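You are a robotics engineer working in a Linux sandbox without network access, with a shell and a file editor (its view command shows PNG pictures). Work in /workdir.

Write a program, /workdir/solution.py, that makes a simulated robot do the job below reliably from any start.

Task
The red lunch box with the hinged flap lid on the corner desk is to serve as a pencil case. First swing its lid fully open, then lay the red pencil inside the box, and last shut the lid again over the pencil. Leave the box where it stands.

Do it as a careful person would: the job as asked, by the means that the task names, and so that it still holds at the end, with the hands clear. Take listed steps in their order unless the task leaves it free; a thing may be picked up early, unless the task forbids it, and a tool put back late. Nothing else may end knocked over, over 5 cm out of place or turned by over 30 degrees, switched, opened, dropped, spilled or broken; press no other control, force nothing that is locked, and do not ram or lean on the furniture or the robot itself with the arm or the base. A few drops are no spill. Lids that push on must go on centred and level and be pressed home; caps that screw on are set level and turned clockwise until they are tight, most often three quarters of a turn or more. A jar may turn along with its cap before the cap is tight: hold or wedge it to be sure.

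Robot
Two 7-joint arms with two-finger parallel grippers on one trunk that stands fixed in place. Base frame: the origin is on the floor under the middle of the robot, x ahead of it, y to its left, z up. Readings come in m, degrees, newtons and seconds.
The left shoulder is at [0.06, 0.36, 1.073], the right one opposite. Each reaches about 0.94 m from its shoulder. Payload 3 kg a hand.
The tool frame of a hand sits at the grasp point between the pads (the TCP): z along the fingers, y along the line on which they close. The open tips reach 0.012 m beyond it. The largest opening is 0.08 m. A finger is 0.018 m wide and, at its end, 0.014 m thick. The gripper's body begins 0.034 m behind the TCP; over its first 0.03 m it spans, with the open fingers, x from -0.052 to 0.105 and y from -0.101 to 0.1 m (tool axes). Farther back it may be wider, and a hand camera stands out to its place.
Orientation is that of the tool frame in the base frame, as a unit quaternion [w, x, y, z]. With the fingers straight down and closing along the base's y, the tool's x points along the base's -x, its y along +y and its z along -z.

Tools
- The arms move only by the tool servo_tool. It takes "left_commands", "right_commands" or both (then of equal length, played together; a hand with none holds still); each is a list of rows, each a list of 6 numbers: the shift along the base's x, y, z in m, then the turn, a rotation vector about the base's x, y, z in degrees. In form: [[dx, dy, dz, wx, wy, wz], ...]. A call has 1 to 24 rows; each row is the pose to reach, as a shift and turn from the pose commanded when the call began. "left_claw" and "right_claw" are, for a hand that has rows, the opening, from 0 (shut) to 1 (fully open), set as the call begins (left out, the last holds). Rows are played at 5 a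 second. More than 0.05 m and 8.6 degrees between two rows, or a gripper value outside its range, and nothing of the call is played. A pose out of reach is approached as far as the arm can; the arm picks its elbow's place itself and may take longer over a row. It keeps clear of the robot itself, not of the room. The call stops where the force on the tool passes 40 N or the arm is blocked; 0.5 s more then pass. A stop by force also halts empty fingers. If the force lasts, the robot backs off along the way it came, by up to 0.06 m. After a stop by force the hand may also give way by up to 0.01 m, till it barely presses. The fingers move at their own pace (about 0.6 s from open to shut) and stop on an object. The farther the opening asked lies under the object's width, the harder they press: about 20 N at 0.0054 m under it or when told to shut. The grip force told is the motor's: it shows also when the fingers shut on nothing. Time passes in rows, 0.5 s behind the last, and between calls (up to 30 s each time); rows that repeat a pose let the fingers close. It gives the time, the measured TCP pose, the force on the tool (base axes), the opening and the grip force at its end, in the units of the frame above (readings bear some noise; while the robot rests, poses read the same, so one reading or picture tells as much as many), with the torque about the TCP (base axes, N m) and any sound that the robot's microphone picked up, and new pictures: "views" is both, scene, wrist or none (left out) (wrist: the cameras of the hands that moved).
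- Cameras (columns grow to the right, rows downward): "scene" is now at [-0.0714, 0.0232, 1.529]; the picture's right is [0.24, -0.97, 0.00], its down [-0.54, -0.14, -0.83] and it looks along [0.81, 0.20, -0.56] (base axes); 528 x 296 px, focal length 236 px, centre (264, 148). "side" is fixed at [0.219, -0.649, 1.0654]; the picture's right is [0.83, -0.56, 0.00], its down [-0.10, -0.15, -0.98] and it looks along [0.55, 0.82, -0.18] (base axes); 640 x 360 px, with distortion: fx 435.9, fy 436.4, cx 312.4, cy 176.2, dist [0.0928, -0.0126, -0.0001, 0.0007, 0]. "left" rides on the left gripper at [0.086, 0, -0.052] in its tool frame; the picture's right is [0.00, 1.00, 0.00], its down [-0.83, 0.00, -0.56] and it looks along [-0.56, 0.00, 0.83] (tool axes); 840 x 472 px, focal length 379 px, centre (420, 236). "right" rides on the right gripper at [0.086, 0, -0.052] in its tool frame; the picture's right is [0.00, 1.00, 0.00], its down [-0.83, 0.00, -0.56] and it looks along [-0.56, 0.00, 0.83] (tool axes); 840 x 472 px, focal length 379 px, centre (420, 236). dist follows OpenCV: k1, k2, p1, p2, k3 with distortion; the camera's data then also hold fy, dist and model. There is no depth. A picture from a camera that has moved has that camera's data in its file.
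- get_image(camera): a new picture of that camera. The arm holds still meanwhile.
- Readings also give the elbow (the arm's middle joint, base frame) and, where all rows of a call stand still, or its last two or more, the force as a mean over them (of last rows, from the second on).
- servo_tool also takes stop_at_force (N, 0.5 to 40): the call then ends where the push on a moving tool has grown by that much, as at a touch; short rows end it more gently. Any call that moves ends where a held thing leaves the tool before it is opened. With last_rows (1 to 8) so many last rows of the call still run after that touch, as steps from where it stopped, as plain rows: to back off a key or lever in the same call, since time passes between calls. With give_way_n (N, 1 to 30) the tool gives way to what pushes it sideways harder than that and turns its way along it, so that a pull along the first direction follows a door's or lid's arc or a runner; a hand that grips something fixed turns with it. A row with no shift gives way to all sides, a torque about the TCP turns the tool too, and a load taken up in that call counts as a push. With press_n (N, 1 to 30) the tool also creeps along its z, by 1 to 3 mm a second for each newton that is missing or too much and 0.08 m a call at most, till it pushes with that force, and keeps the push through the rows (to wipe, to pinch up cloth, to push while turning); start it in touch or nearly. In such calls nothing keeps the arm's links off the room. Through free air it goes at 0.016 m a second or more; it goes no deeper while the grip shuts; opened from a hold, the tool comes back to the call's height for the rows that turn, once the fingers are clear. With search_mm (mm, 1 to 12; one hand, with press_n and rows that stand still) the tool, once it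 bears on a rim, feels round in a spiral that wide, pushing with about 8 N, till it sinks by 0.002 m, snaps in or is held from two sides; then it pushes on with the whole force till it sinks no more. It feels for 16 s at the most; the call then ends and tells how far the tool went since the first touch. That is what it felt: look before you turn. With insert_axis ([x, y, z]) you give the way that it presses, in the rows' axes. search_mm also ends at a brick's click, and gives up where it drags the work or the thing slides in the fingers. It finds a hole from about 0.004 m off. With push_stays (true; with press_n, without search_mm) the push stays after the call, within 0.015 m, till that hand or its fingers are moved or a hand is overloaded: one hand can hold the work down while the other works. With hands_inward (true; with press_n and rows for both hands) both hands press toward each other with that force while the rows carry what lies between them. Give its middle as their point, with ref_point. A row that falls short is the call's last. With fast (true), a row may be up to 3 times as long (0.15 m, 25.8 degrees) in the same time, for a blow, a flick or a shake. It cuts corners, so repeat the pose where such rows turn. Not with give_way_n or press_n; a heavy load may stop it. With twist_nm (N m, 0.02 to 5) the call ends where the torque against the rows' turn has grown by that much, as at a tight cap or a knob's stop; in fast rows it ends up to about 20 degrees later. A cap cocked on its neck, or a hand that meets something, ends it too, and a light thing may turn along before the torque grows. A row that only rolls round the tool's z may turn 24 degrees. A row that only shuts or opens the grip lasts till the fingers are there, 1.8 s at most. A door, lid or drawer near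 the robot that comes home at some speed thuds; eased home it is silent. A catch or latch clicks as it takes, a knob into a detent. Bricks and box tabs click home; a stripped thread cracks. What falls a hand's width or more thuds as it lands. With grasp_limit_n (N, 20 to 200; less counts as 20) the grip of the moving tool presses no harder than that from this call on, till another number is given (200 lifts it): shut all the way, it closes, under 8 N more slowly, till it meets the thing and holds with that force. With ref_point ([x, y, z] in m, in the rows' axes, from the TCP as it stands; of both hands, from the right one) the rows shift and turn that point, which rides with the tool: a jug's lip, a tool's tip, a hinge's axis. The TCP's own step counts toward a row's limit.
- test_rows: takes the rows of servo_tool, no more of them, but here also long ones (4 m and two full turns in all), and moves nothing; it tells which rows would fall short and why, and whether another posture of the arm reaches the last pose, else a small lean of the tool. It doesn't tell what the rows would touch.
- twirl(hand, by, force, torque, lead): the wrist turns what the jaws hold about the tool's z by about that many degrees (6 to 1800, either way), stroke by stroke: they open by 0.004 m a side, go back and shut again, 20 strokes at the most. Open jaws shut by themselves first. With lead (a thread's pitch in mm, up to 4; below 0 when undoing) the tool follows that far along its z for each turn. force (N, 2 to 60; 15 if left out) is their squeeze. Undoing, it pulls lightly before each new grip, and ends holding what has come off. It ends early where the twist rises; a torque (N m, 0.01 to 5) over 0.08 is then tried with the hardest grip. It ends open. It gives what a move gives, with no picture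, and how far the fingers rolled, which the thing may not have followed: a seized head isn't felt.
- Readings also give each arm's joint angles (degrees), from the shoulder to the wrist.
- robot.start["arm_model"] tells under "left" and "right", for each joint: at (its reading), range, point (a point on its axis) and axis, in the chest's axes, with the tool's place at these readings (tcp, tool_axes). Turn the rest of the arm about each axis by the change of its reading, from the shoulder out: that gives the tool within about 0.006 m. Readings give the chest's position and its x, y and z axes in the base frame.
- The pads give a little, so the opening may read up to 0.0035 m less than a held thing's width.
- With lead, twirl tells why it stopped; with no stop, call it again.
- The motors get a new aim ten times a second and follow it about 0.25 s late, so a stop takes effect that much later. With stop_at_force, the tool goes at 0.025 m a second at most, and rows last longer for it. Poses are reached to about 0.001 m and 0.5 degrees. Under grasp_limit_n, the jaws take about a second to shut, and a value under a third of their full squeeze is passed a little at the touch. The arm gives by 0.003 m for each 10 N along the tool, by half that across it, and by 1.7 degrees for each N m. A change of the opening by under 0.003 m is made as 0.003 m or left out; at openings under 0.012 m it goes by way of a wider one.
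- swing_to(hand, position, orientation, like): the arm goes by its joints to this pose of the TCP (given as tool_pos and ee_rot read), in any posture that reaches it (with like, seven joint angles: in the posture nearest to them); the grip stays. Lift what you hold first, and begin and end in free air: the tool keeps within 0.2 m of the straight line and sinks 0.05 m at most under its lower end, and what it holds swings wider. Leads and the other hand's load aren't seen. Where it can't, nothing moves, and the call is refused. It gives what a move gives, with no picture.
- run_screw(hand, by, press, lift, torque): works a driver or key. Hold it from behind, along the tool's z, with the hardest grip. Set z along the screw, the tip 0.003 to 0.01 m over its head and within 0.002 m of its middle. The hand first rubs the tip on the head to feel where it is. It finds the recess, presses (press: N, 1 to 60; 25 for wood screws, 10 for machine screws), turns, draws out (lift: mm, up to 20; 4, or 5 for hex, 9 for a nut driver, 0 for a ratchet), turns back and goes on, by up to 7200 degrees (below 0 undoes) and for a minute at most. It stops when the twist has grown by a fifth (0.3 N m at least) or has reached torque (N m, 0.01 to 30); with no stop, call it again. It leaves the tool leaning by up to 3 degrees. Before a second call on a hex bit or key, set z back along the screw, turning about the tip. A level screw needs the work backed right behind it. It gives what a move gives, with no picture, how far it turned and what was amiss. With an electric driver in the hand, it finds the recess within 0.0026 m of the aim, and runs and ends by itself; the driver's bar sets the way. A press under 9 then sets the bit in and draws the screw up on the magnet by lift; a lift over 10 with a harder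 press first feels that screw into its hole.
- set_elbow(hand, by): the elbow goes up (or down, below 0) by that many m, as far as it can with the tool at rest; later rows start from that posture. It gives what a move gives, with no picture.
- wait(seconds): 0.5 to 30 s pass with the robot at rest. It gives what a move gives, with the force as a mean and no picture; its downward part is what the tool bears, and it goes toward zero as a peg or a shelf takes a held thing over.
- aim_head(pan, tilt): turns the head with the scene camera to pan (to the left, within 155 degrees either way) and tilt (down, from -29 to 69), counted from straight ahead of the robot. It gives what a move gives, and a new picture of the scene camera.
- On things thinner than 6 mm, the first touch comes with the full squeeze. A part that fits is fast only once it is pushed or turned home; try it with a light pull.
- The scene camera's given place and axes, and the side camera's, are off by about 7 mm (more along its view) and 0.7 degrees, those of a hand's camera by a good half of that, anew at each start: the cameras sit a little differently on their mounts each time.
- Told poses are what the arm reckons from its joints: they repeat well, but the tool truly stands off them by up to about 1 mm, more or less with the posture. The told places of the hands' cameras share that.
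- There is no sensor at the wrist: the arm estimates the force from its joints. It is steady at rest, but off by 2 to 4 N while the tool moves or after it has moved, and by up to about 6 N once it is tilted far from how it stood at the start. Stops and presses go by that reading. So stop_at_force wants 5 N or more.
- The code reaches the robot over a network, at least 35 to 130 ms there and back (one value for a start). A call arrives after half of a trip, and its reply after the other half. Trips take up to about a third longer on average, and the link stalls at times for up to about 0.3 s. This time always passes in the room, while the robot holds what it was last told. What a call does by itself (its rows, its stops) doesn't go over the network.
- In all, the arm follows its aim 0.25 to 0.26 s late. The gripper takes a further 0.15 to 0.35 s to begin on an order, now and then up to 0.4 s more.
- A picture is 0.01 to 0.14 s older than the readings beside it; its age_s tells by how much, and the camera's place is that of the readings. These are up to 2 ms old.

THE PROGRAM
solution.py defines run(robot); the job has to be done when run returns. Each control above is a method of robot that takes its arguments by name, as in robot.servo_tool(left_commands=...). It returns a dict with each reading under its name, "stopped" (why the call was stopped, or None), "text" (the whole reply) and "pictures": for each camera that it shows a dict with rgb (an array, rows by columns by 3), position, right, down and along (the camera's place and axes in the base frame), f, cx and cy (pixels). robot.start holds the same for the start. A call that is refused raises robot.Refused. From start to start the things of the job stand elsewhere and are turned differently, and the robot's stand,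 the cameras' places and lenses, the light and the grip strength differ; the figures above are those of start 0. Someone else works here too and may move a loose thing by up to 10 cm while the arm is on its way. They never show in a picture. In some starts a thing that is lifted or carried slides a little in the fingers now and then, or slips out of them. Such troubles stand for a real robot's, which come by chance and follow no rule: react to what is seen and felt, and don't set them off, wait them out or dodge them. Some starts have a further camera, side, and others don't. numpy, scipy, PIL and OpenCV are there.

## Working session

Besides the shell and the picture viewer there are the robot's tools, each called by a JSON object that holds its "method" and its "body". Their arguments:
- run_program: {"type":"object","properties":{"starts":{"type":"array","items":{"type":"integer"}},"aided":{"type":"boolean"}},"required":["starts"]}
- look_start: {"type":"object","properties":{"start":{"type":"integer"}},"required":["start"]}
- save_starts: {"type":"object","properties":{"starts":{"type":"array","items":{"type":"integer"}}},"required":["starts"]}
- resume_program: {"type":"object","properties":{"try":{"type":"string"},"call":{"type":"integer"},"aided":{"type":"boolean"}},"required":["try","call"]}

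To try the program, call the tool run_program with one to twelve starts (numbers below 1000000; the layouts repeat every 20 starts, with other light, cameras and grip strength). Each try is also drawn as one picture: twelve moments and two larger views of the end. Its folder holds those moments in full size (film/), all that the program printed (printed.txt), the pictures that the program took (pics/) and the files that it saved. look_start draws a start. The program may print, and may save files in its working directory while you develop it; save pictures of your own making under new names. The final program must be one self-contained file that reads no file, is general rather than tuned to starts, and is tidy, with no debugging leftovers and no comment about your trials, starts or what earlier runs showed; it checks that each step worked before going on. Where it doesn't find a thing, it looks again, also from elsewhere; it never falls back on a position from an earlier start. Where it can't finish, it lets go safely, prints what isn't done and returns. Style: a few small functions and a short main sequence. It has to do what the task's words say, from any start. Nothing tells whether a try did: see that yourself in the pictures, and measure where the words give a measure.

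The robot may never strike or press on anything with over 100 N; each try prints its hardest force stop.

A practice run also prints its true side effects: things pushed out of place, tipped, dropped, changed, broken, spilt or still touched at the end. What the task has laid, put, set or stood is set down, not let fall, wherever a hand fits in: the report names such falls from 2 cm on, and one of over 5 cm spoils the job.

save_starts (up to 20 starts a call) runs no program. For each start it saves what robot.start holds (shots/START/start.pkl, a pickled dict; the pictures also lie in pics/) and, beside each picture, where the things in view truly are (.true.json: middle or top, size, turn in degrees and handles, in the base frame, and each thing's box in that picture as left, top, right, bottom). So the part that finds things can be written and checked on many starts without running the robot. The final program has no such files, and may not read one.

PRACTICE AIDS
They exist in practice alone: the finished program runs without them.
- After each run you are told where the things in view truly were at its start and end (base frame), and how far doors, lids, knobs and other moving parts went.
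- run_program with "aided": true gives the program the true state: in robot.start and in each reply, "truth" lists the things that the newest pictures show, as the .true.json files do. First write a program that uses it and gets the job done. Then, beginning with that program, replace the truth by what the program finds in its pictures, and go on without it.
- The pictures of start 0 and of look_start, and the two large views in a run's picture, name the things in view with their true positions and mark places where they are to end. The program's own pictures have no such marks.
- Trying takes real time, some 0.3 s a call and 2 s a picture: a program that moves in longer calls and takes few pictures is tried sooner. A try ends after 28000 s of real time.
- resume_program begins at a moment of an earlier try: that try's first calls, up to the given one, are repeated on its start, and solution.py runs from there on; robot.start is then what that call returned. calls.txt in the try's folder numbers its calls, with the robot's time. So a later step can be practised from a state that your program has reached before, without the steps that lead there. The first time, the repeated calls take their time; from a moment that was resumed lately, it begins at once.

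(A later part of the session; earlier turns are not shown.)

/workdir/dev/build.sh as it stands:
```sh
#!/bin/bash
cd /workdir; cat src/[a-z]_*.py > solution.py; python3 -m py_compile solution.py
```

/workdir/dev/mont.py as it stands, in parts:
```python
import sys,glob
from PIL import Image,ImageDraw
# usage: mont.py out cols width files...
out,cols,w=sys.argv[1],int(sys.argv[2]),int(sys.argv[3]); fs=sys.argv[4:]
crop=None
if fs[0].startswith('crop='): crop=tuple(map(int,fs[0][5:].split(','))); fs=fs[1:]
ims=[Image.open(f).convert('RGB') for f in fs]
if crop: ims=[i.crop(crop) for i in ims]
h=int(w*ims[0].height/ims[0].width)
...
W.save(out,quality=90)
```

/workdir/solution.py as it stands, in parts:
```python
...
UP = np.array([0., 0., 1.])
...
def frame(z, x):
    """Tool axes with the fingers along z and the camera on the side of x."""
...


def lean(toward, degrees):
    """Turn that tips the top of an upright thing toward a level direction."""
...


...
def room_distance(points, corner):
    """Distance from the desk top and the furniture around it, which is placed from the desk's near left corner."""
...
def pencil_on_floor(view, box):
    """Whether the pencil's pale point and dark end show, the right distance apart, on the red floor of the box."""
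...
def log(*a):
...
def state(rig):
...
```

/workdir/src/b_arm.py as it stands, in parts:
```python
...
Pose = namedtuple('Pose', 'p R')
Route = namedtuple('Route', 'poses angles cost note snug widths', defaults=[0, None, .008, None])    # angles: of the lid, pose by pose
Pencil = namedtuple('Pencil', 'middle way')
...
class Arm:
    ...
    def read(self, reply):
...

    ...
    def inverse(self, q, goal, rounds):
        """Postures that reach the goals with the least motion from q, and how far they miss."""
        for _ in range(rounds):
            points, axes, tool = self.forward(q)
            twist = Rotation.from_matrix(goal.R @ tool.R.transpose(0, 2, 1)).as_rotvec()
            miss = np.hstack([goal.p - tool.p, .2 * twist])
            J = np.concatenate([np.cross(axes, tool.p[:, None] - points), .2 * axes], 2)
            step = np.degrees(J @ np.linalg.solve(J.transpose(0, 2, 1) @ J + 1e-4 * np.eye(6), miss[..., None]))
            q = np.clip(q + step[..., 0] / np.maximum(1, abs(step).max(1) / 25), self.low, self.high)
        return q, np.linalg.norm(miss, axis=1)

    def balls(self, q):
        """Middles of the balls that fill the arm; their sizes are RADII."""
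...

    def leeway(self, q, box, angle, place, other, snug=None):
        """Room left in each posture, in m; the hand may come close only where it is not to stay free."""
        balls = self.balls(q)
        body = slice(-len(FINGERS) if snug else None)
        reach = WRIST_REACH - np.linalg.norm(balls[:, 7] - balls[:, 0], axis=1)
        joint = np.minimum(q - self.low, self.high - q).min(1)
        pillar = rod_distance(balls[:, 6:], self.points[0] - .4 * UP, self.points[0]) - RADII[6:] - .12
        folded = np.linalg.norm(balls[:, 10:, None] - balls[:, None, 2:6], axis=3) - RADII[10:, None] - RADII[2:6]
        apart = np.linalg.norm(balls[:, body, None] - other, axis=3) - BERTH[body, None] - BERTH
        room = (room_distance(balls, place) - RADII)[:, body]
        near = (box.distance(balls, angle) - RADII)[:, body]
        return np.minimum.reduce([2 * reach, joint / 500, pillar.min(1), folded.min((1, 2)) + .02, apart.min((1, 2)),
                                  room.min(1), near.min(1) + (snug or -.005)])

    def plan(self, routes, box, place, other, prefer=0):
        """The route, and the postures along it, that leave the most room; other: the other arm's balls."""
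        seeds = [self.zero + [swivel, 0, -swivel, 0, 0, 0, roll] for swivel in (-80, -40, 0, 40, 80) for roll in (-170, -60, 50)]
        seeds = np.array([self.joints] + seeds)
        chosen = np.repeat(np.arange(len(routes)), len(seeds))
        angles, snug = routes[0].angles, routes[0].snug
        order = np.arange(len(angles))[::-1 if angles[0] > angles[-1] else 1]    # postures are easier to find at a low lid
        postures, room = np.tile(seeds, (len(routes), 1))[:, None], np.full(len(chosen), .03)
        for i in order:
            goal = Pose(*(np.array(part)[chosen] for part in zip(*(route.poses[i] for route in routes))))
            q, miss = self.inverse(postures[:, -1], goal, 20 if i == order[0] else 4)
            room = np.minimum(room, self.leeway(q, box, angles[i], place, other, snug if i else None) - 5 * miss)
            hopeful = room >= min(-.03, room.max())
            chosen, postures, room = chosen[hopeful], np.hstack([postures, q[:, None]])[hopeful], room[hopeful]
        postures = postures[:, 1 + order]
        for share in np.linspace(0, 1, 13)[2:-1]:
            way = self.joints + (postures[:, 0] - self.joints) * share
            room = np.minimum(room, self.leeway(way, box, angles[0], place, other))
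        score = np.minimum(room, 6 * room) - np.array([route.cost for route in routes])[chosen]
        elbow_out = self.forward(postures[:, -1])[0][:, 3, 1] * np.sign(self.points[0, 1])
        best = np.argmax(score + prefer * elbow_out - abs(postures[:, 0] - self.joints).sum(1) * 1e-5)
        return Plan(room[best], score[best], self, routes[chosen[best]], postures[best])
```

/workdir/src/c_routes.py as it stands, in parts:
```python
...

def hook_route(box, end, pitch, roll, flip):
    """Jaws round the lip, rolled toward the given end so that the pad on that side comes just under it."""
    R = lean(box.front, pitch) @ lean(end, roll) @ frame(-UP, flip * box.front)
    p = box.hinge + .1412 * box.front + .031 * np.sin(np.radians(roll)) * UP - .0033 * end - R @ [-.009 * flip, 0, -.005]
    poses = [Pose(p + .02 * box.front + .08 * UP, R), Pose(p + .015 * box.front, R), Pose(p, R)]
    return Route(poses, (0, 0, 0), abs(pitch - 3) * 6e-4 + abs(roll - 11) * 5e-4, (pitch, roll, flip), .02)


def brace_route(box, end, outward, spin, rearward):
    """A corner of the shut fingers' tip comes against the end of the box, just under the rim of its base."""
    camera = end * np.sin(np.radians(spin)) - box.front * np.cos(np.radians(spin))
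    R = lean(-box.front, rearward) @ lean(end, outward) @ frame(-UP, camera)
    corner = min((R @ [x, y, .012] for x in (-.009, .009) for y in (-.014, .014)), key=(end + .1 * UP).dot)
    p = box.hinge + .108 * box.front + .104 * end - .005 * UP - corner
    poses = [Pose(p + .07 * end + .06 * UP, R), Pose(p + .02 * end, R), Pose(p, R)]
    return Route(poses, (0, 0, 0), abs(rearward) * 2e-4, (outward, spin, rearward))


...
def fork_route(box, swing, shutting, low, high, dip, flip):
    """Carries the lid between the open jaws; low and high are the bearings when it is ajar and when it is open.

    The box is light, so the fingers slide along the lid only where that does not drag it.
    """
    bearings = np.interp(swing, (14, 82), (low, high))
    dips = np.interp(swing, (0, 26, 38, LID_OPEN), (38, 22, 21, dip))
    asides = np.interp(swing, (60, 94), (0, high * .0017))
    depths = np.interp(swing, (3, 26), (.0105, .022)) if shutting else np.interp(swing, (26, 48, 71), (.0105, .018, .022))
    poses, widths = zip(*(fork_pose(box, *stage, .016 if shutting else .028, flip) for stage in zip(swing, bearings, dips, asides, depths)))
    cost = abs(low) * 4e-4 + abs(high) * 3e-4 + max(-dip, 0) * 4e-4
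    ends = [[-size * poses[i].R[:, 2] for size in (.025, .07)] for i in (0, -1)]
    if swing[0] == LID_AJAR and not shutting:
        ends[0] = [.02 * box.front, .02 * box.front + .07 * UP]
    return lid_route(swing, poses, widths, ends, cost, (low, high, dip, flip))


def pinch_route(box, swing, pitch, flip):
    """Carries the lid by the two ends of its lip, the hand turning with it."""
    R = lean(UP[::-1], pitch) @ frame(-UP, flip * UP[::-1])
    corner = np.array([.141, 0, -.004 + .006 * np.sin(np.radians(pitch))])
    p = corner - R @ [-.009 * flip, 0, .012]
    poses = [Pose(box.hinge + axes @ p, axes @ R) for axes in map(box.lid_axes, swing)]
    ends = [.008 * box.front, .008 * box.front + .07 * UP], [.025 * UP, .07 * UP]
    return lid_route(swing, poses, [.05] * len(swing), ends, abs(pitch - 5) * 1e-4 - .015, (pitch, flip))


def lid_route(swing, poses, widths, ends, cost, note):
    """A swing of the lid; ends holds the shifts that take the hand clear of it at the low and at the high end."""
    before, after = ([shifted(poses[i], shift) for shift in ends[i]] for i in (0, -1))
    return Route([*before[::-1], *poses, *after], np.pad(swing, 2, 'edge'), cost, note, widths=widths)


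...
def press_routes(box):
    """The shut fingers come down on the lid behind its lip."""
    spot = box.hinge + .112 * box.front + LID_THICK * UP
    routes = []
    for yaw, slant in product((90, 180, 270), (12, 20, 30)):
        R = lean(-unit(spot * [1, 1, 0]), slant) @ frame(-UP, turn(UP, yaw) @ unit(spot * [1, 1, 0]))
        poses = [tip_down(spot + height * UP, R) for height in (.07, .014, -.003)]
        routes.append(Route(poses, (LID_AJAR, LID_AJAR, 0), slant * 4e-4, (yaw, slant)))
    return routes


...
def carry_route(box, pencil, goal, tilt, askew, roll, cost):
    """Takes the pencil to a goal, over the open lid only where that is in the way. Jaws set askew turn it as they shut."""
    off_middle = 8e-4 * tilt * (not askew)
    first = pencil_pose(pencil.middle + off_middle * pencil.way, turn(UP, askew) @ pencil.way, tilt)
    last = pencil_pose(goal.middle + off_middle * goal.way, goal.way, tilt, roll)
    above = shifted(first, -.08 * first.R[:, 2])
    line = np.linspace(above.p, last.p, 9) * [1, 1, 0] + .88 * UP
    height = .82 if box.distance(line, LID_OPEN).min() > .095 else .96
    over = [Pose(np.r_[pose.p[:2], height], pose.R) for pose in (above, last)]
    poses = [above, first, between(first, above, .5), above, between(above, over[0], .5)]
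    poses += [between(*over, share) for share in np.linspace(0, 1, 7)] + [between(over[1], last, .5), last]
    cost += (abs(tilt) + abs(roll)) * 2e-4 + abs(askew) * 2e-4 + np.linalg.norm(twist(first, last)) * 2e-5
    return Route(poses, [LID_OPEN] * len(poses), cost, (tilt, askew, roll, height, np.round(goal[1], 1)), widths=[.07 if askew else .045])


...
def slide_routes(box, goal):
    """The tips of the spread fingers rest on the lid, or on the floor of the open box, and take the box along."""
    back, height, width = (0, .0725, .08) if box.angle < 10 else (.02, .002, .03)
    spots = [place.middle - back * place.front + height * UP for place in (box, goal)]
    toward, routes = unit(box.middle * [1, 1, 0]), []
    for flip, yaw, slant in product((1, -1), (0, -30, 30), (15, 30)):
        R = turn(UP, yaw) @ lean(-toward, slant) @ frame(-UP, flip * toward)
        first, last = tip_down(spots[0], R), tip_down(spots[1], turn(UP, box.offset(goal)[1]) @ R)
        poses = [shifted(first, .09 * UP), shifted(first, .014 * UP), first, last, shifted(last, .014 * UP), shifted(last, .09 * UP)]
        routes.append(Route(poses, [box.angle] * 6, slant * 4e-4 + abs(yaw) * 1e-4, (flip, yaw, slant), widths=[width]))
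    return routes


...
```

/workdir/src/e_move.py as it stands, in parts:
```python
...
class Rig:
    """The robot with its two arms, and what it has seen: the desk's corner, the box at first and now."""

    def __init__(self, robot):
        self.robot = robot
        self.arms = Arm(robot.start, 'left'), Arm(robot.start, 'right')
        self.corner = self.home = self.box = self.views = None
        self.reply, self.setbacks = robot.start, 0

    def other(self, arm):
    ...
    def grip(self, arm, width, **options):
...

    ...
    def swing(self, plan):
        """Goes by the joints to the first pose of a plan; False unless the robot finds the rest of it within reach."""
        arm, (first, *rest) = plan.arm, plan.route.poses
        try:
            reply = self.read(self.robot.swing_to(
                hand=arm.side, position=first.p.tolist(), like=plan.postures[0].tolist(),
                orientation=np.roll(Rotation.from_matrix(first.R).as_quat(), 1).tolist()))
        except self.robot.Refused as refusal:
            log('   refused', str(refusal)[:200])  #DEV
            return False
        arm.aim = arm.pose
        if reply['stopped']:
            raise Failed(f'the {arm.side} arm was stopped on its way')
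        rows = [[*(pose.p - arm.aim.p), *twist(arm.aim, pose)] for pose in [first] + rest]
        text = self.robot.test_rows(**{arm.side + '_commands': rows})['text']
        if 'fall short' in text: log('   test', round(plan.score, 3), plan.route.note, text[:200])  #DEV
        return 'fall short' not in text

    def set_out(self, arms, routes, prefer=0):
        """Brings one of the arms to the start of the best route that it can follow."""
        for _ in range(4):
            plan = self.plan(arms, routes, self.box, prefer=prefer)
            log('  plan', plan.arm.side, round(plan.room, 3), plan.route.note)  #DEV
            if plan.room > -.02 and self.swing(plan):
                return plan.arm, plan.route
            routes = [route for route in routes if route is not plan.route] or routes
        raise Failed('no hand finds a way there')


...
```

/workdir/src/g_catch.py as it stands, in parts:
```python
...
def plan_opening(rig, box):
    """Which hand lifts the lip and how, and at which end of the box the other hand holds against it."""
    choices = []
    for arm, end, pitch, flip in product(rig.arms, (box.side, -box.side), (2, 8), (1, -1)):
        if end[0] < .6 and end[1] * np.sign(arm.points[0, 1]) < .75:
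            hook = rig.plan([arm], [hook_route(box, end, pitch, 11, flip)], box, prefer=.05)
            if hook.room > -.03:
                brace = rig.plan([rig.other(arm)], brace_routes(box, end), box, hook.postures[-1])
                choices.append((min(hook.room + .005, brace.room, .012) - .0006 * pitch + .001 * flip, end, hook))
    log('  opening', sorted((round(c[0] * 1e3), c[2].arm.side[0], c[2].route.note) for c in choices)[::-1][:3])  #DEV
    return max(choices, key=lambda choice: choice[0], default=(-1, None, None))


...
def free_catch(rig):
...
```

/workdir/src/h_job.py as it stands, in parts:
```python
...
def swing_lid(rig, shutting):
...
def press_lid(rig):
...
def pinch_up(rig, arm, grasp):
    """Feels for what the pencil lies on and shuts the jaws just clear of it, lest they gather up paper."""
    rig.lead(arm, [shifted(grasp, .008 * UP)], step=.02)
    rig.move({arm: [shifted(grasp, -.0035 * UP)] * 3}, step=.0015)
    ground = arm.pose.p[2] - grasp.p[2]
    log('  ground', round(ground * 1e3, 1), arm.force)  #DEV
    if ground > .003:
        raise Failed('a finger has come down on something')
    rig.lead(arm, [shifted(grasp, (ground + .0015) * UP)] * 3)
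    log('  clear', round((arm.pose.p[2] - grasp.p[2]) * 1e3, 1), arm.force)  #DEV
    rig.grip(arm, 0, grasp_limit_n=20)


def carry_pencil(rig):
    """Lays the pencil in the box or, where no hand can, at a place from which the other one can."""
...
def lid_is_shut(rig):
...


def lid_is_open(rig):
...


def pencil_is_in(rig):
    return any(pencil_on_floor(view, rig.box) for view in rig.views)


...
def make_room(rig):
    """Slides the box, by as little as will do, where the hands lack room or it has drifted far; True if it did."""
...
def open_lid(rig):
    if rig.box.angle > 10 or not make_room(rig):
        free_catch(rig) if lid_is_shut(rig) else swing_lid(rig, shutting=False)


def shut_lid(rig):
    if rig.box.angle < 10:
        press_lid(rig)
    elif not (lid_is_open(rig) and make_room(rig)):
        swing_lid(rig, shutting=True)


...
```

```bash
cd /workdir; cp -r src dev/old/src_078; python3 - <<'E'
import re
def sub(p,*pairs):
    s=open(p).read()
    for a,b in pairs:
        assert a in s,(p,a)
        s=s.replace(a,b)
    open(p,'w').write(s)
sub('src/b_arm.py',
 ("Route = namedtuple('Route', 'poses angles cost note snug widths', defaults=[0, None, .008, None])    # angles: of the lid, pose by pose",
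  "# A route has the lid's angle at each pose, what speaks against it, how close the hand may come to the box, and the jaws' openings.\nRoute = namedtuple('Route', 'poses angles cost snug widths', defaults=[0, .008, None])"),
 ("def leeway(self, q, box, angle, place, other, snug=None):","def leeway(self, q, box, angle, corner, other, snug=None):"),
 ("room_distance(balls, place)","room_distance(balls, corner)"),
 ("def plan(self, routes, box, place, other, prefer=0):","def plan(self, routes, box, corner, other, prefer=0):"),
 ("angles[i], place, other","angles[i], corner, other"),("angles[0], place, other","angles[0], corner, other"),
 ('''"""The route, and the postures along it, that leave the most room; other: the other arm's balls."""''',
  '''"""The route, and the postures along it, that leave the most room; other: the other arm's balls; prefer: an elbow held out."""'''),
 ('''"""Room left in each posture, in m; the hand may come close only where it is not to stay free."""''',
  '''"""Room left in each posture, in m. With snug, the fingers may touch and the hand may come that much closer to the box."""'''),
 ("""            twist = Rotation.from_matrix(goal.R @ tool.R.transpose(0, 2, 1)).as_rotvec()
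            miss = np.hstack([goal.p - tool.p, .2 * twist])""","""            askew = Rotation.from_matrix(goal.R @ tool.R.transpose(0, 2, 1)).as_rotvec()
            miss = np.hstack([goal.p - tool.p, .2 * askew])"""))
sub('src/c_routes.py',
 ("abs(pitch - 3) * 6e-4 + abs(roll - 11) * 5e-4, (pitch, roll, flip), .02)","abs(pitch - 3) * 6e-4, snug=.02)"),
 ("def hook_route(box, end, pitch, roll, flip):","def hook_route(box, end, pitch, flip, roll=11):"),
 (", (outward, spin, rearward))",")"),
 ("ends, cost, (low, high, dip, flip))","ends, cost)"),
 (" - .015, (pitch, flip))"," - .015)"),
 ("def lid_route(swing, poses, widths, ends, cost, note):","def lid_route(swing, poses, widths, ends, cost):"),
 ("cost, note, widths=widths)","cost, widths=widths)"),
 ("slant * 4e-4, (yaw, slant)))","slant * 4e-4))"),
 ("cost, (tilt, askew, roll, height, np.round(goal[1], 1)), widths","cost, widths"),
 (" * 1e-4, (flip, yaw, slant), widths"," * 1e-4, widths"),
 ("    R = lean(UP[::-1], pitch) @ frame(-UP, flip * UP[::-1])\n","    outward = np.array([1., 0, 0])\n    R = lean(outward, pitch) @ frame(-UP, flip * outward)\n"))
sub('src/e_move.py',(", plan.route.note, text[:200])",", text[:200])"),(", plan.route.note)  #DEV",", round(plan.route.cost, 4))  #DEV"),
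 ("        self.reply, self.setbacks = robot.start, 0\n","        self.reply, self.setbacks, self.pencil_taken = robot.start, 0, False\n"),
 ('''"""The robot with its two arms, and what it has seen: the desk's corner, the box at first and now."""''','''"""The robot with its two arms, and what it has seen: the desk's corner, the box at first (home) and now."""'''))
sub('src/g_catch.py',("hook_route(box, end, pitch, 11, flip)","hook_route(box, end, pitch, flip)"),(", c[2].route.note)",")"))
sub('src/h_job.py',
 ("    rig.grip(arm, 0, grasp_limit_n=20)\n\n","    rig.grip(arm, 0, grasp_limit_n=20)\n    rig.pencil_taken = True\n\n"),
 ("    return any(pencil_on_floor(","    return rig.pencil_taken and any(pencil_on_floor("),
 ('''    if rig.box.angle > 10 or not make_room(rig):
        free_catch(rig) if lid_is_shut(rig) else swing_lid(rig, shutting=False)
''','''    if rig.box.angle < 10 and make_room(rig):
        return
    if lid_is_shut(rig):
        free_catch(rig)
    else:
        swing_lid(rig, shutting=False)
'''),
 ('''    if rig.box.angle < 10:
        press_lid(rig)
    elif not (lid_is_open(rig) and make_room(rig)):
        swing_lid(rig, shutting=True)
''','''    if lid_is_open(rig) and make_room(rig):
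        return
    if rig.box.angle < 10:
        press_lid(rig)
    else:
        swing_lid(rig, shutting=True)
'''))
E
cat > dev/release.sh <<'E'
#!/bin/bash
cd /workdir; cat src/[a-y]_*.py | grep -v '#DEV$' > solution.py; python3 -m py_compile solution.py; python3 -m pyflakes solution.py 2>/dev/null; grep -n 'log(\|truth\|state(' solution.py; wc -l solution.py
E
bash dev/build.sh; bash dev/release.sh; awk 'length>135{print FILENAME": "FNR": "length}' solution.py; sed -n '/the catch$/,$p' solution.py | head -150
```

```text
953 solution.py
solution.py: 263: 140
# ---------------------------------------------------------------- the catch

def plan_opening(rig, box):
    """Which hand lifts the lip and how, and at which end of the box the other hand holds against it."""
    choices = []
    for arm, end, pitch, flip in product(rig.arms, (box.side, -box.side), (2, 8), (1, -1)):
        if end[0] < .6 and end[1] * np.sign(arm.points[0, 1]) < .75:
            hook = rig.plan([arm], [hook_route(box, end, pitch, flip)], box, prefer=.05)
            if hook.room > -.03:
                brace = rig.plan([rig.other(arm)], brace_routes(box, end), box, hook.postures[-1])
                choices.append((min(hook.room + .005, brace.room, .012) - .0006 * pitch + .001 * flip, end, hook))
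    return max(choices, key=lambda choice: choice[0], default=(-1, None, None))


def strain_catch(rig, box, end, lifter, holder, idle):
    """Clamps the box between the hands, ever harder, and lifts the lip till its pull is gone."""
    seat, axis, most, lifted = lifter.aim, np.cross(UP, end), 0, 0
    for k, size in enumerate((9, 16, 23, 28, 31, 33, 34, 35, 35, 36, 36, 36, 36)):
        hold, pull = holder.force - idle[holder], lifter.force - idle[lifter]
        before, lifted, most = lifted, lifter.pose.p[2] - seat.p[2], max(most, -pull[2])
        if lifter.width < .052 or lifted > .005 and (lifted - before > .0037 or -pull[2] < .3 * most):
            break
        load = (hold - pull * [1, 1, 0]) * [.5, .5, 1]
        wanted = size * unit(end - .3 * box.front + .72 * min(k, 1) * UP)
        push = np.clip((wanted - load) * 5e-4, -.004, .004)
        rise = np.clip(min(.001 + .0004 * k + .001 * max(0, k - 5), .011) - lifted, -.002, .003)
        upright = turn(axis, -twist(seat, lifter.pose) @ axis) @ lifter.aim.R
        goals = {holder: [shifted(holder.aim, -push)], lifter: [Pose(lifter.aim.p + [*push[:2], rise], upright)]}
        if not rig.move(goals, step=.0012) and k:
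            break


def free_catch(rig):
    box = rig.box
    score, end, hook = plan_opening(rig, box)
    if score < -.025:
        raise Failed('the lip is out of reach')
    lifter, hook = rig.set_out([hook.arm], [hook.route], prefer=.05)
    check_box(rig, lifter)
    rig.lead(lifter, hook.poses[1:2], step=.02, claw=.08)
    rig.settle(lifter, .08)
    rig.lead(lifter, hook.poses[2:], step=.004)
    rig.grip(lifter, .05, grasp_limit_n=32)
    if lifter.width < .054:
        raise Failed('the lip is not between the fingers')
    holder, brace = rig.set_out([rig.other(lifter)], brace_routes(box, end))
    rig.lead(holder, brace.poses[1:2], step=.02, claw=0)
    rig.settle(holder, 0)
    idle = {arm: arm.force for arm in rig.arms}
    rig.move({holder: brace.poses[2:]}, step=.004)
    strain_catch(rig, box, end, lifter, holder, idle)
    rest = Pose(np.r_[lifter.pose.p[:2], min(lifter.pose.p[2], hook.poses[2].p[2] + .006)], hook.poses[2].R)
    rig.move({holder: [shifted(holder.pose, .002 * end)], lifter: [rest]}, step=.003)
    rig.move({holder: [shifted(holder.aim, .025 * end), brace.poses[0]]})
    rig.grip(lifter, .08)
    rig.move({lifter: [shifted(rest, .02 * box.front), hook.poses[0]]}, step=.02)
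    park(rig, holder)


# ---------------------------------------------------------------- the other steps

def swing_lid(rig, shutting):
    box = rig.box
    arm, route = rig.set_out(rig.arms, lid_routes(box, shutting))
    rig.settle(arm, .08)
    check_box(rig, arm)
    rig.lead(arm, route.poses[1:2], step=.015)
    rig.settle(arm, .08)
    rig.lead(arm, route.poses[2:3], step=.005)
    rig.grip(arm, route.widths[0], grasp_limit_n=20)
    rig.box = Box(*box.pose, LID_OPEN)
    for pose, width in zip(route.poses[3:-2], route.widths[1:]):
        rig.lead(arm, [pose], step=.008, claw=width)
    rig.grip(arm, .08)
    rig.lead(arm, route.poses[-2:], step=.01)
    rig.box = Box(*box.pose, route.angles[-1])
    park(rig, arm)
    rig.box = Box(*box.pose, LID_OPEN)


def press_lid(rig):
    arm, route = rig.set_out(rig.arms, press_routes(rig.box))
    rig.grip(arm, 0)
    rig.lead(arm, route.poses[1:2], step=.02)
    idle = arm.force[2]
    for depth in np.arange(0, .02, .003):
        moved = rig.move({arm: [shifted(route.poses[2], -depth * UP)]}, step=.001)
        if not moved or 'click' in rig.reply['text'] or arm.force[2] - idle > 27:
            break
    rig.lead(arm, route.poses[1::-1], step=.02)


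def slide_box(rig, goal):
    arm, route = rig.set_out(rig.arms, slide_routes(rig.box, goal))
    rig.grip(arm, route.widths[0])
    rig.lead(arm, route.poses[1:2], step=.02)
    for _ in range(3):
        if rig.move({arm: route.poses[2:4]}, step=.003):
            break
    rig.lead(arm, [shifted(arm.aim, .09 * UP)], step=.015)
    rig.box = goal


def pinch_up(rig, arm, grasp):
    """Feels for what the pencil lies on and shuts the jaws just clear of it, lest they gather up paper."""
    rig.lead(arm, [shifted(grasp, .008 * UP)], step=.02)
    rig.move({arm: [shifted(grasp, -.0035 * UP)] * 3}, step=.0015)
    ground = arm.pose.p[2] - grasp.p[2]
    if ground > .003:
        raise Failed('a finger has come down on something')
    rig.lead(arm, [shifted(grasp, (ground + .0015) * UP)] * 3)
    rig.grip(arm, 0, grasp_limit_n=20)
    rig.pencil_taken = True


def carry_pencil(rig):
    """Lays the pencil in the box or, where no hand can, at a place from which the other one can."""
    box, pencil = rig.box, find_pencil(rig)
    routes = carry_routes(box, pencil, places_in_box(box), (-12, 0, 12))
    routes += carry_routes(box, pencil, places_on_desk(box, rig.corner), (0,))
    arm, route = rig.set_out(rig.arms, routes)
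    rig.settle(arm, route.widths[0])
    seen = spot_pencil(rig.look(arm.side), pencil.middle)
    if not seen or np.linalg.norm(seen.middle - pencil.middle) > .02 or abs(seen.way @ pencil.way) < .98:
        raise Failed('the pencil has been moved')
    pinch_up(rig, arm, shifted(route.poses[1], seen.middle - pencil.middle))
    for poses, step in ((route.poses[2:-1], .02), ([shifted(route.poses[-1], .01 * UP)], .015), (route.poses[-1:], .003)):
        if not .004 < arm.width < .011:
            raise Failed('the pencil is not between the fingers')
        rig.lead(arm, poses, step=step)
    rig.grip(arm, .016)
    rig.lead(arm, route.poses[-2:-4:-1], step=.015)


# ---------------------------------------------------------------- the job

def lid_is_shut(rig):
    return rig.box.angle < rig.home.angle + LID_AJAR / 2


def lid_is_open(rig):
    return rig.box.angle > LID_OPEN - 3


def pencil_is_in(rig):
    return rig.pencil_taken and any(pencil_on_floor(view, rig.box) for view in rig.views)


def box_is_home(rig):
    distance, turned = rig.box.offset(rig.home)
```

{"method": "run_program", "body": {"starts": [1003,2004,3015,4010,5018,6017,7011,8012,9005,10000,11013,12008]}}

```text
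start 1003: the program ran to its end; ended at 397 s after 227 calls; force stops 1, the hardest at 40 N; side effects: none; picture: runs/079_start1003/film.png
truly, at the start (base frame, m): lunch box lid middle [0.768, -0.049, 0.797], turned to -0.0 degrees (shut 0.0, open 105.0); pencil middle [0.788, 0.255, 0.734], turned -168.0 degrees; lunch box top [0.766, -0.05, 0.734], turned 120.0 degrees; circuit sketch middle [0.707, 0.214, 0.73], its own corners [[0.599, 0.232, 0.73], [0.681, 0.108, 0.73], [0.814, 0.196, 0.73], [0.733, 0.32, 0.731]], 100% lying open; memory card box middle [0.819, 0.381, 0.741], turned 20.0 degrees; coaster middle [0.819, 0.381, 0.732], turned 0.0 degrees; mug cover middle [0.965, 0.229, 0.834], turned 0.0 degrees
truly, at the end (base frame, m): lunch box lid middle [0.766, -0.047, 0.797], turned to -0.0 degrees (shut 0.0, open 105.0); pencil middle [0.78, -0.018, 0.738], turned 125.0 degrees; lunch box top [0.764, -0.049, 0.734], turned 125.0 degrees
truly, parts that move: lunch box lid turns from 0 (shut) to 105 (open) degrees: -0 at the start, -0 to 105 on the way, -0 at the end; silver first monitor turns from 0 (shut) to 25 (open) degrees: 0 at the start, 0 to 0 on the way, 0 at the end

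start 2004: the program ran to its end; ended at 341 s after 193 calls; force stops 1, the hardest at 40 N; side effects: lunch box tipped; pencil on the floor; lunch box on the floor; lunch box was pushed out of place; lunch box was dropped, not set down; picture: runs/079_start2004/film.png
truly, at the start (base frame, m): lunch box lid middle [0.786, -0.193, 0.797], turned to -0.0 degrees (shut 0.0, open 105.0); pencil middle [0.761, 0.075, 0.734], turned 92.0 degrees
truly, at the end (base frame, m): lunch box lid middle [0.471, -0.316, 0.105], turned to 105.0 degrees (shut 0.0, open 105.0); pencil middle [-0.019, -0.773, 0.004], turned 82.0 degrees; lunch box top [0.587, -0.214, 0.103], turned 135.0 degrees; timing sketch middle [0.745, -0.173, 0.73], its own corners [[0.723, -0.326, 0.73], [0.874, -0.258, 0.73], [0.767, -0.021, 0.73], [0.616, -0.089, 0.731]], 100% lying open; fleece wrap middle [0.869, -0.562, 0.79], its own corners [[1.167, -0.641, 0.765], [0.685, -0.287, 0.658], [0.792, -0.548, 0.42], [1.068, -0.683, 0.594]], 17% lying open; pen middle [0.971, -0.3, 0.734], turned 0.0 degrees
truly, parts that move: lunch box lid turns from 0 (shut) to 105 (open) degrees: -0 at the start, -0 to 105 on the way, 105 at the end; office chair seat turns from 0 (shut) to 360 (open) degrees: -0 at the start, -0 to -0 on the way, -0 at the end; silver first monitor turns from 0 (shut) to 25 (open) degrees: 0 at the start, 0 to 0 on the way, 0 at the end
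Not done: shutting the lid, leaving the box in its place (the box is not seen clearly).

start 3015: the program ran to its end; ended at 460 s after 260 calls; force stops 1, the hardest at 40 N; side effects: none; picture: runs/079_start3015/film.png
truly, at the start (base frame, m): lunch box lid middle [0.709, -0.141, 0.797], turned to -0.0 degrees (shut 0.0, open 105.0); pencil middle [0.654, 0.193, 0.734], turned -94.0 degrees; circuit sketch middle [0.657, 0.114, 0.73], its own corners [[0.549, 0.132, 0.73], [0.631, 0.008, 0.73], [0.764, 0.096, 0.73], [0.683, 0.22, 0.73]], 100% lying open; memory card box middle [0.769, 0.281, 0.741], turned 20.0 degrees; coaster middle [0.769, 0.281, 0.732], turned 0.0 degrees; mug cover middle [0.915, 0.129, 0.834], turned 0.0 degrees; mug middle [0.897, 0.132, 0.773], turned 170.0 degrees; test wire middle [0.884, 0.134, 0.731]
truly, at the end (base frame, m): lunch box lid middle [0.709, -0.141, 0.797], turned to -0.0 degrees (shut 0.0, open 105.0); pencil middle [0.737, -0.13, 0.738], turned 110.0 degrees; circuit sketch middle [0.658, 0.114, 0.73], its own corners [[0.55, 0.131, 0.73], [0.632, 0.008, 0.73], [0.765, 0.097, 0.73], [0.683, 0.22, 0.73]], 100% lying open
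truly, parts that move: lunch box lid turns from 0 (shut) to 105 (open) degrees: -0 at the start, -0 to 105 on the way, -0 at the end; office chair seat turns from 0 (shut) to 360 (open) degrees: -0 at the start, -0 to -0 on the way, -0 at the end; silver first monitor turns from 0 (shut) to 25 (open) degrees: 0 at the start, 0 to 0 on the way, 0 at the end

start 4010: the program ran to its end; ended at 314 s after 182 calls; force stops 1, the hardest at 40 N; side effects: none; picture: runs/079_start4010/film.png
truly, at the start (base frame, m): lunch box lid middle [0.765, -0.197, 0.797], turned to -0.0 degrees (shut 0.0, open 105.0); pencil middle [0.764, 0.098, 0.734], turned -139.0 degrees; circuit sketch middle [0.707, 0.114, 0.73], its own corners [[0.599, 0.132, 0.73], [0.681, 0.008, 0.73], [0.814, 0.096, 0.73], [0.733, 0.22, 0.73]], 100% lying open; mug cover middle [0.965, 0.129, 0.834], turned 0.0 degrees; memory card box middle [0.819, 0.281, 0.741], turned 20.0 degrees; coaster middle [0.819, 0.281, 0.732], turned 0.0 degrees; mug middle [0.947, 0.132, 0.773], turned 170.0 degrees; test wire middle [0.934, 0.134, 0.731]
truly, at the end (base frame, m): lunch box lid middle [0.756, -0.201, 0.797], turned to -0.0 degrees (shut 0.0, open 105.0); pencil middle [0.764, -0.191, 0.738], turned 106.0 degrees; lunch box top [0.754, -0.203, 0.734], turned 136.0 degrees
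truly, parts that move: lunch box lid turns from 0 (shut) to 105 (open) degrees: -0 at the start, -0 to 105 on the way, -0 at the end; office chair seat turns from 0 (shut) to 360 (open) degrees: -0 at the start, -0 to -0 on the way, -0 at the end

start 5018: the program ran to its end; ended at 405 s after 232 calls; force stops 2, the hardest at 40 N; side effects: none; picture: runs/079_start5018/film.png
truly, at the start (base frame, m): lunch box lid middle [0.754, -0.211, 0.797], turned to -0.0 degrees (shut 0.0, open 105.0); pencil middle [0.746, 0.133, 0.734], turned -172.0 degrees; silver first monitor middle [1.075, 0.289, 1.245], turned to 0.0 degrees (shut 0.0, open 25.0); circuit sketch middle [0.707, 0.064, 0.73], its own corners [[0.599, 0.082, 0.73], [0.681, -0.042, 0.73], [0.814, 0.046, 0.73], [0.733, 0.17, 0.731]], 100% lying open; lunch box middle [0.753, -0.213, 0.752], turned 153.0 degrees; memory card box middle [0.819, 0.231, 0.741], turned 20.0 degrees; mug cover middle [0.965, 0.079, 0.834], turned 0.0 degrees; coaster middle [0.819, 0.231, 0.732], turned 0.0 degrees
truly, at the end (base frame, m): lunch box lid middle [0.749, -0.206, 0.797], turned to -0.0 degrees (shut 0.0, open 105.0); pencil middle [0.76, -0.18, 0.738], turned 152.0 degrees; lunch box top [0.748, -0.208, 0.734], turned 152.0 degrees
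truly, parts that move: lunch box lid turns from 0 (shut) to 105 (open) degrees: -0 at the start, -0 to 105 on the way, -0 at the end; silver first monitor turns from 0 (shut) to 25 (open) degrees: 0 at the start, 0 to 0 on the way, 0 at the end; office chair seat turns from 0 (shut) to 360 (open) degrees: -0 at the start, -0 to -0 on the way, -0 at the end
Once more: no hand finds a way there.

start 6017: the program ran to its end; ended at 322 s after 180 calls; force stops 0; side effects: none; picture: runs/079_start6017/film.png
truly, at the start (base frame, m): lunch box lid middle [0.837, -0.017, 0.797], turned to -0.0 degrees (shut 0.0, open 105.0); pencil middle [0.678, 0.291, 0.734], turned 18.0 degrees; circuit sketch middle [0.707, 0.214, 0.73], its own corners [[0.599, 0.232, 0.73], [0.681, 0.108, 0.73], [0.814, 0.196, 0.73], [0.733, 0.32, 0.73]], 100% lying open
truly, at the end (base frame, m): lunch box lid middle [0.837, -0.021, 0.797], turned to -0.0 degrees (shut 0.0, open 105.0); pencil middle [0.845, 0.006, 0.738], turned -1.0 degrees; lunch box top [0.837, -0.024, 0.734], turned 178.0 degrees
truly, parts that move: lunch box lid turns from 0 (shut) to 105 (open) degrees: -0 at the start, -0 to 105 on the way, -0 at the end; office chair seat turns from 0 (shut) to 360 (open) degrees: -0 at the start, -0 to -0 on the way, -0 at the end; silver first monitor turns from 0 (shut) to 25 (open) degrees: 0 at the start, 0 to 0 on the way, 0 at the end

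start 7011: the program ran to its end; ended at 396 s after 234 calls; force stops 0; side effects: none; picture: runs/079_start7011/film.png
truly, at the start (base frame, m): lunch box lid middle [0.677, -0.123, 0.797], turned to -0.0 degrees (shut 0.0, open 105.0); pencil middle [0.76, 0.134, 0.734], turned 123.0 degrees; lunch box middle [0.677, -0.12, 0.752], turned 6.0 degrees; circuit sketch middle [0.657, 0.114, 0.73], its own corners [[0.549, 0.132, 0.73], [0.631, 0.008, 0.73], [0.764, 0.096, 0.73], [0.683, 0.22, 0.73]], 100% lying open; timing sketch middle [0.712, -0.118, 0.73], its own corners [[0.691, -0.271, 0.73], [0.841, -0.202, 0.73], [0.732, 0.034, 0.73], [0.583, -0.035, 0.731]], 100% lying open
truly, at the end (base frame, m): lunch box lid middle [0.677, -0.123, 0.797], turned to -0.0 degrees (shut 0.0, open 105.0); pencil middle [0.674, -0.147, 0.738], turned -175.0 degrees; circuit sketch middle [0.657, 0.114, 0.73], its own corners [[0.55, 0.132, 0.73], [0.631, 0.008, 0.73], [0.765, 0.096, 0.73], [0.684, 0.22, 0.73]], 100% lying open
truly, parts that move: lunch box lid turns from 0 (shut) to 105 (open) degrees: -0 at the start, -0 to 105 on the way, -0 at the end; office chair seat turns from 0 (shut) to 360 (open) degrees: -0 at the start, -0 to -0 on the way, -0 at the end

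start 8012: the program ran to its end; ended at 295 s after 173 calls; force stops 0; side effects: none; picture: runs/079_start8012/film.png
truly, at the start (base frame, m): lunch box lid middle [0.553, -0.216, 0.797], turned to -0.0 degrees (shut 0.0, open 105.0); pencil middle [0.619, 0.006, 0.734], turned 111.0 degrees; circuit sketch middle [0.557, 0.064, 0.73], its own corners [[0.449, 0.082, 0.73], [0.531, -0.042, 0.73], [0.664, 0.046, 0.73], [0.583, 0.17, 0.73]], 100% lying open; fleece wrap middle [0.72, -0.561, 0.79], its own corners [[1.017, -0.641, 0.765], [0.535, -0.287, 0.658], [0.639, -0.547, 0.42], [0.918, -0.683, 0.594]], 17% lying open; lunch box middle [0.554, -0.214, 0.752], turned -25.0 degrees; memory card box middle [0.669, 0.231, 0.741], turned 20.0 degrees; mug cover middle [0.815, 0.079, 0.834], turned 0.0 degrees; coaster middle [0.669, 0.231, 0.732], turned 0.0 degrees
truly, at the end (base frame, m): lunch box lid middle [0.557, -0.213, 0.797], turned to -0.0 degrees (shut 0.0, open 105.0); pencil middle [0.544, -0.235, 0.738], turned 155.0 degrees; lunch box middle [0.558, -0.211, 0.752], turned -26.0 degrees; circuit sketch middle [0.557, 0.064, 0.73], its own corners [[0.449, 0.083, 0.73], [0.53, -0.041, 0.73], [0.664, 0.046, 0.73], [0.584, 0.17, 0.73]], 100% lying open; timing sketch middle [0.615, -0.168, 0.73], its own corners [[0.594, -0.321, 0.73], [0.744, -0.251, 0.73], [0.635, -0.015, 0.73], [0.486, -0.084, 0.731]], 100% lying open; memory card box middle [0.669, 0.231, 0.741], turned 20.0 degrees; coaster middle [0.669, 0.231, 0.732], turned 0.0 degrees
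truly, parts that move: lunch box lid turns from 0 (shut) to 105 (open) degrees: -0 at the start, -0 to 105 on the way, -0 at the end; office chair seat turns from 0 (shut) to 360 (open) degrees: -0 at the start, -0 to -0 on the way, -0 at the end; silver first monitor turns from 0 (shut) to 25 (open) degrees: 0 at the start, 0 to 0 on the way, 0 at the end

start 9005: the program ran to its end; ended at 306 s after 178 calls; force stops 0; side effects: none; picture: runs/079_start9005/film.png
truly, at the start (base frame, m): lunch box lid middle [0.658, 0.058, 0.797], turned to -0.0 degrees (shut 0.0, open 105.0); pencil middle [0.6, 0.327, 0.734], turned 132.0 degrees; circuit sketch middle [0.657, 0.264, 0.73], its own corners [[0.549, 0.282, 0.73], [0.631, 0.158, 0.73], [0.764, 0.246, 0.73], [0.683, 0.37, 0.73]], 100% lying open; lunch box middle [0.658, 0.055, 0.752], turned -180.0 degrees
truly, at the end (base frame, m): lunch box lid middle [0.657, 0.059, 0.797], turned to -0.0 degrees (shut 0.0, open 105.0); pencil middle [0.655, 0.088, 0.738], turned -179.0 degrees; circuit sketch middle [0.657, 0.264, 0.73], its own corners [[0.55, 0.282, 0.73], [0.631, 0.158, 0.73], [0.765, 0.246, 0.73], [0.684, 0.37, 0.73]], 100% lying open
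truly, parts that move: lunch box lid turns from 0 (shut) to 105 (open) degrees: -0 at the start, -0 to 105 on the way, -0 at the end; silver first monitor turns from 0 (shut) to 25 (open) degrees: 0 at the start, 0 to 0 on the way, 0 at the end

start 10000: the program ran to its end; ended at 357 s after 197 calls; force stops 0; side effects: none; picture: runs/079_start10000/film.png
truly, at the start (base frame, m): lunch box lid middle [0.753, -0.151, 0.797], turned to -0.0 degrees (shut 0.0, open 105.0); pencil middle [0.686, 0.051, 0.734], turned -30.0 degrees; circuit sketch middle [0.657, 0.114, 0.73], its own corners [[0.549, 0.132, 0.73], [0.631, 0.008, 0.73], [0.764, 0.096, 0.73], [0.683, 0.22, 0.73]], 100% lying open; memory card box middle [0.769, 0.281, 0.741], turned 20.0 degrees; coaster middle [0.769, 0.281, 0.732], turned 0.0 degrees; mug cover middle [0.915, 0.129, 0.834], turned 0.0 degrees; mug middle [0.897, 0.132, 0.773], turned 170.0 degrees; test wire middle [0.884, 0.134, 0.731]
truly, at the end (base frame, m): lunch box lid middle [0.752, -0.151, 0.797], turned to -0.0 degrees (shut 0.0, open 105.0); pencil middle [0.759, -0.182, 0.738], turned 3.0 degrees; circuit sketch middle [0.656, 0.115, 0.73], its own corners [[0.549, 0.132, 0.73], [0.63, 0.009, 0.73], [0.764, 0.097, 0.73], [0.683, 0.22, 0.73]], 100% lying open
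truly, parts that move: lunch box lid turns from 0 (shut) to 105 (open) degrees: -0 at the start, -0 to 105 on the way, -0 at the end; office chair seat turns from 0 (shut) to 360 (open) degrees: -0 at the start, -0 to -0 on the way, -0 at the end; silver first monitor turns from 0 (shut) to 25 (open) degrees: 0 at the start, 0 to 0 on the way, 0 at the end

start 11013: the program ran to its end; ended at 380 s after 206 calls; force stops 0; side effects: none; picture: runs/079_start11013/film.png
truly, at the start (base frame, m): lunch box lid middle [0.771, -0.162, 0.797], turned to -0.0 degrees (shut 0.0, open 105.0); pencil middle [0.767, 0.085, 0.734], turned -50.0 degrees; circuit sketch middle [0.707, 0.064, 0.73], its own corners [[0.599, 0.082, 0.73], [0.681, -0.042, 0.73], [0.814, 0.046, 0.73], [0.733, 0.17, 0.731]], 100% lying open; memory card box middle [0.819, 0.231, 0.741], turned 20.0 degrees; coaster middle [0.819, 0.231, 0.732], turned 0.0 degrees
truly, at the end (base frame, m): lunch box lid middle [0.77, -0.16, 0.797], turned to -0.0 degrees (shut 0.0, open 105.0); pencil middle [0.767, -0.184, 0.738], turned -12.0 degrees
truly, parts that move: lunch box lid turns from 0 (shut) to 105 (open) degrees: -0 at the start, -0 to 105 on the way, -0 at the end; office chair seat turns from 0 (shut) to 360 (open) degrees: -0 at the start, -0 to -0 on the way, -0 at the end; silver first monitor turns from 0 (shut) to 25 (open) degrees: 0 at the start, 0 to 0 on the way, 0 at the end

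start 12008: the program ran to its end; ended at 416 s after 246 calls; force stops 1, the hardest at 40 N; side effects: none; picture: runs/079_start12008/film.png
truly, at the start (base frame, m): lunch box lid middle [0.804, -0.136, 0.797], turned to -0.0 degrees (shut 0.0, open 105.0); pencil middle [0.783, 0.069, 0.734], turned 47.0 degrees; circuit sketch middle [0.757, 0.114, 0.73], its own corners [[0.649, 0.132, 0.73], [0.731, 0.008, 0.73], [0.864, 0.096, 0.73], [0.783, 0.22, 0.73]], 100% lying open
truly, at the end (base frame, m): lunch box lid middle [0.804, -0.136, 0.797], turned to -0.0 degrees (shut 0.0, open 105.0); pencil middle [0.779, -0.116, 0.738], turned 56.0 degrees; lunch box top [0.807, -0.137, 0.734], turned -123.0 degrees
truly, parts that move: lunch box lid turns from 0 (shut) to 105 (open) degrees: -0 at the start, -0 to 105 on the way, -0 at the end; office chair seat turns from 0 (shut) to 360 (open) degrees: -0 at the start, -0 to -0 on the way, -0 at the end; silver first monitor turns from 0 (shut) to 25 (open) degrees: 0 at the start, 0 to 0 on the way, 0 at the end
```

```bash
cd /workdir; cp solution.py dev/old/solution_079.py; ls runs/079_start2004 runs/079_start2004/pics | head -60; wc -l runs/079_start2004/calls.txt; sed -n '125,200p' runs/079_start2004/calls.txt | cut -c1-210
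```

```text
runs/079_start2004:
calls.txt
film
film.png
pics
printed.txt
solution.py

runs/079_start2004/pics:
000_left.json
000_left.png
000_right.json
000_right.png
000_scene.json
000_scene.png
000_side.json
000_side.png
002_scene.json
002_scene.png
005_left.json
005_left.png
011_right.json
011_right.png
015_right.json
015_right.png
018_right.json
018_right.png
033_right.json
033_right.png
037_right.json
037_right.png
041_right.json
041_right.png
047_right.json
047_right.png
077_right.json
077_right.png
081_right.json
081_right.png
084_right.json
084_right.png
092_right.json
092_right.png
115_right.json
115_right.png
119_right.json
119_right.png
122_right.json
122_right.png
129_left.json
129_left.png
137_right.json
137_right.png
154_right.json
154_right.png
157_right.json
157_right.png
160_right.json
160_right.png
167_right.json
193 runs/079_start2004/calls.txt
125 233.8 s test_rows
126 235.8 s servo_tool
127 235.8 s get_image
128 238.5 s swing_to
129 238.6 s test_rows
130 238.6 s get_image
131 241.9 s swing_to
132 241.9 s test_rows
133 242.0 s get_image
134 247.7 s swing_to
135 247.8 s test_rows
136 255.2 s swing_to
137 255.3 s test_rows
138 256.7 s servo_tool
139 256.7 s get_image
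140 258.1 s servo_tool
141 259.5 s servo_tool
142 261.1 s servo_tool
143 265.1 s servo_tool
144 266.5 s servo_tool
145 267.9 s servo_tool
146 269.2 s servo_tool
147 270.6 s servo_tool
148 272.0 s servo_tool
149 273.3 s servo_tool
150 275.1 s servo_tool
151 276.5 s servo_tool
152 277.9 s servo_tool
153 279.6 s servo_tool
154 281.8 s servo_tool
155 287.6 s swing_to
156 287.7 s test_rows
157 292.0 s swing_to
158 292.1 s test_rows
159 292.1 s get_image
160 294.8 s swing_to
161 294.8 s test_rows
162 294.9 s get_image
163 298.1 s swing_to
164 298.2 s test_rows
165 298.2 s get_image
166 305.3 s swing_to
167 305.4 s test_rows
168 305.5 s get_image
169 308.1 s swing_to
170 308.2 s test_rows
171 308.3 s get_image
172 311.5 s swing_to
173 311.6 s test_rows
174 311.6 s get_image
175 317.2 s swing_to
176 317.3 s test_rows
177 321.4 s swing_to
178 321.4 s test_rows
179 321.5 s get_image
180 324.3 s swing_to
181 324.4 s test_rows
182 324.5 s get_image
183 328.5 s swing_to
184 328.6 s test_rows
185 334.1 s swing_to
186 334.2 s test_rows
187 334.3 s get_image
188 337.2 s swing_to
189 337.4 s test_rows
190 337.5 s get_image
191 340.7 s swing_to
192 340.7 s test_rows
193 340.8 s get_image
```

View /workdir/runs/079_start2004/film.png

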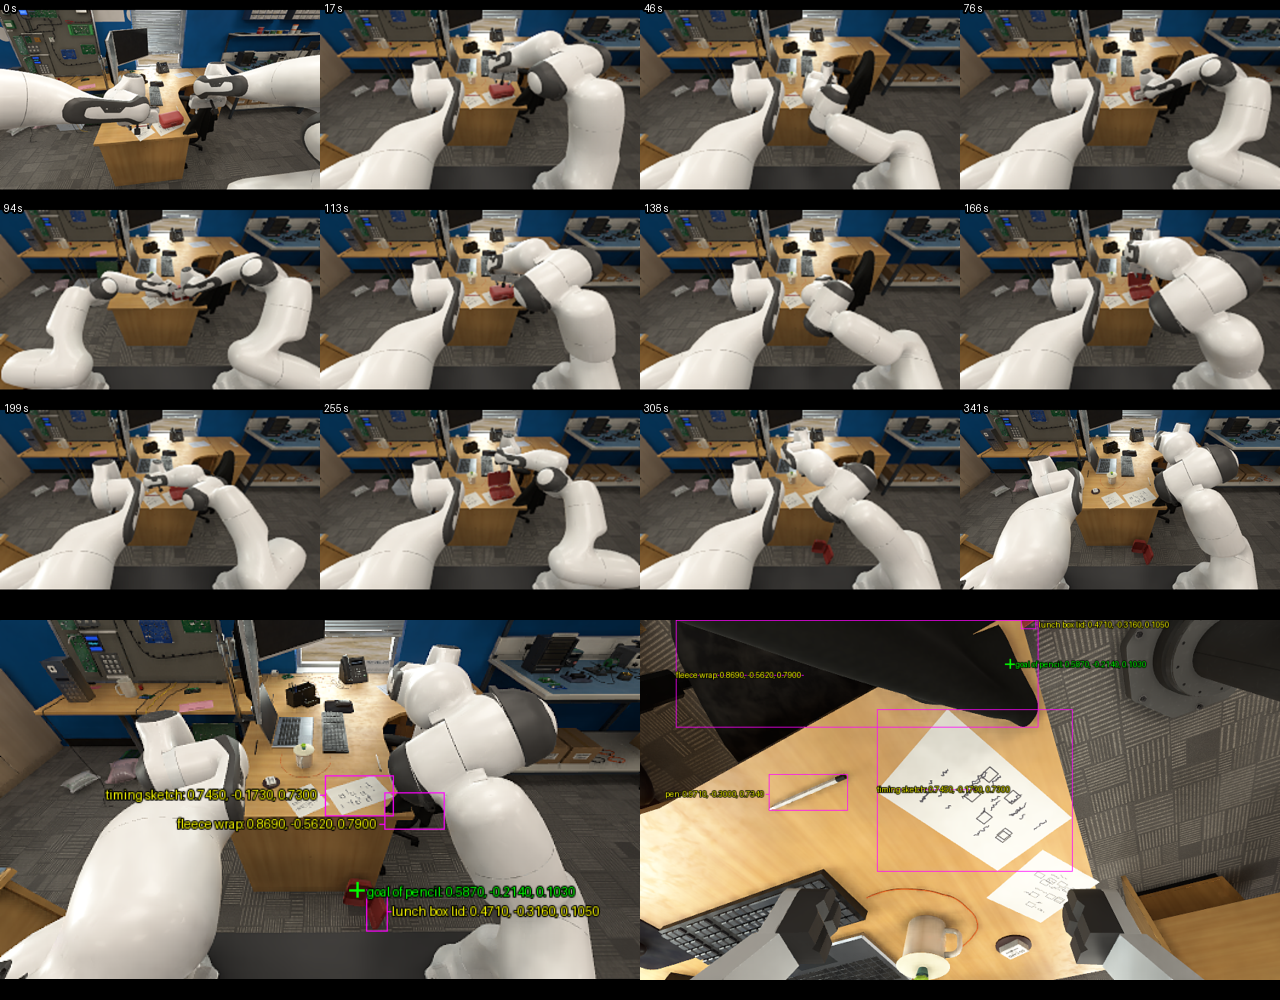

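```bash
cd /workdir; bash dev/build.sh; rm -f dev/m.jpg; python3 dev/mont.py dev/m.jpg 3 520 runs/079_start2004/pics/1{30,33,39}_right.png 2>/dev/null || ls runs/079_start2004/pics | grep png | tail -14
```

```text
157_right.png
160_right.png
167_right.png
189_right.png
192_right.png
195_right.png
199_right.png
202_right.png
205_right.png
211_left.png
214_left.png
219_right.png
222_right.png
226_right.png
```

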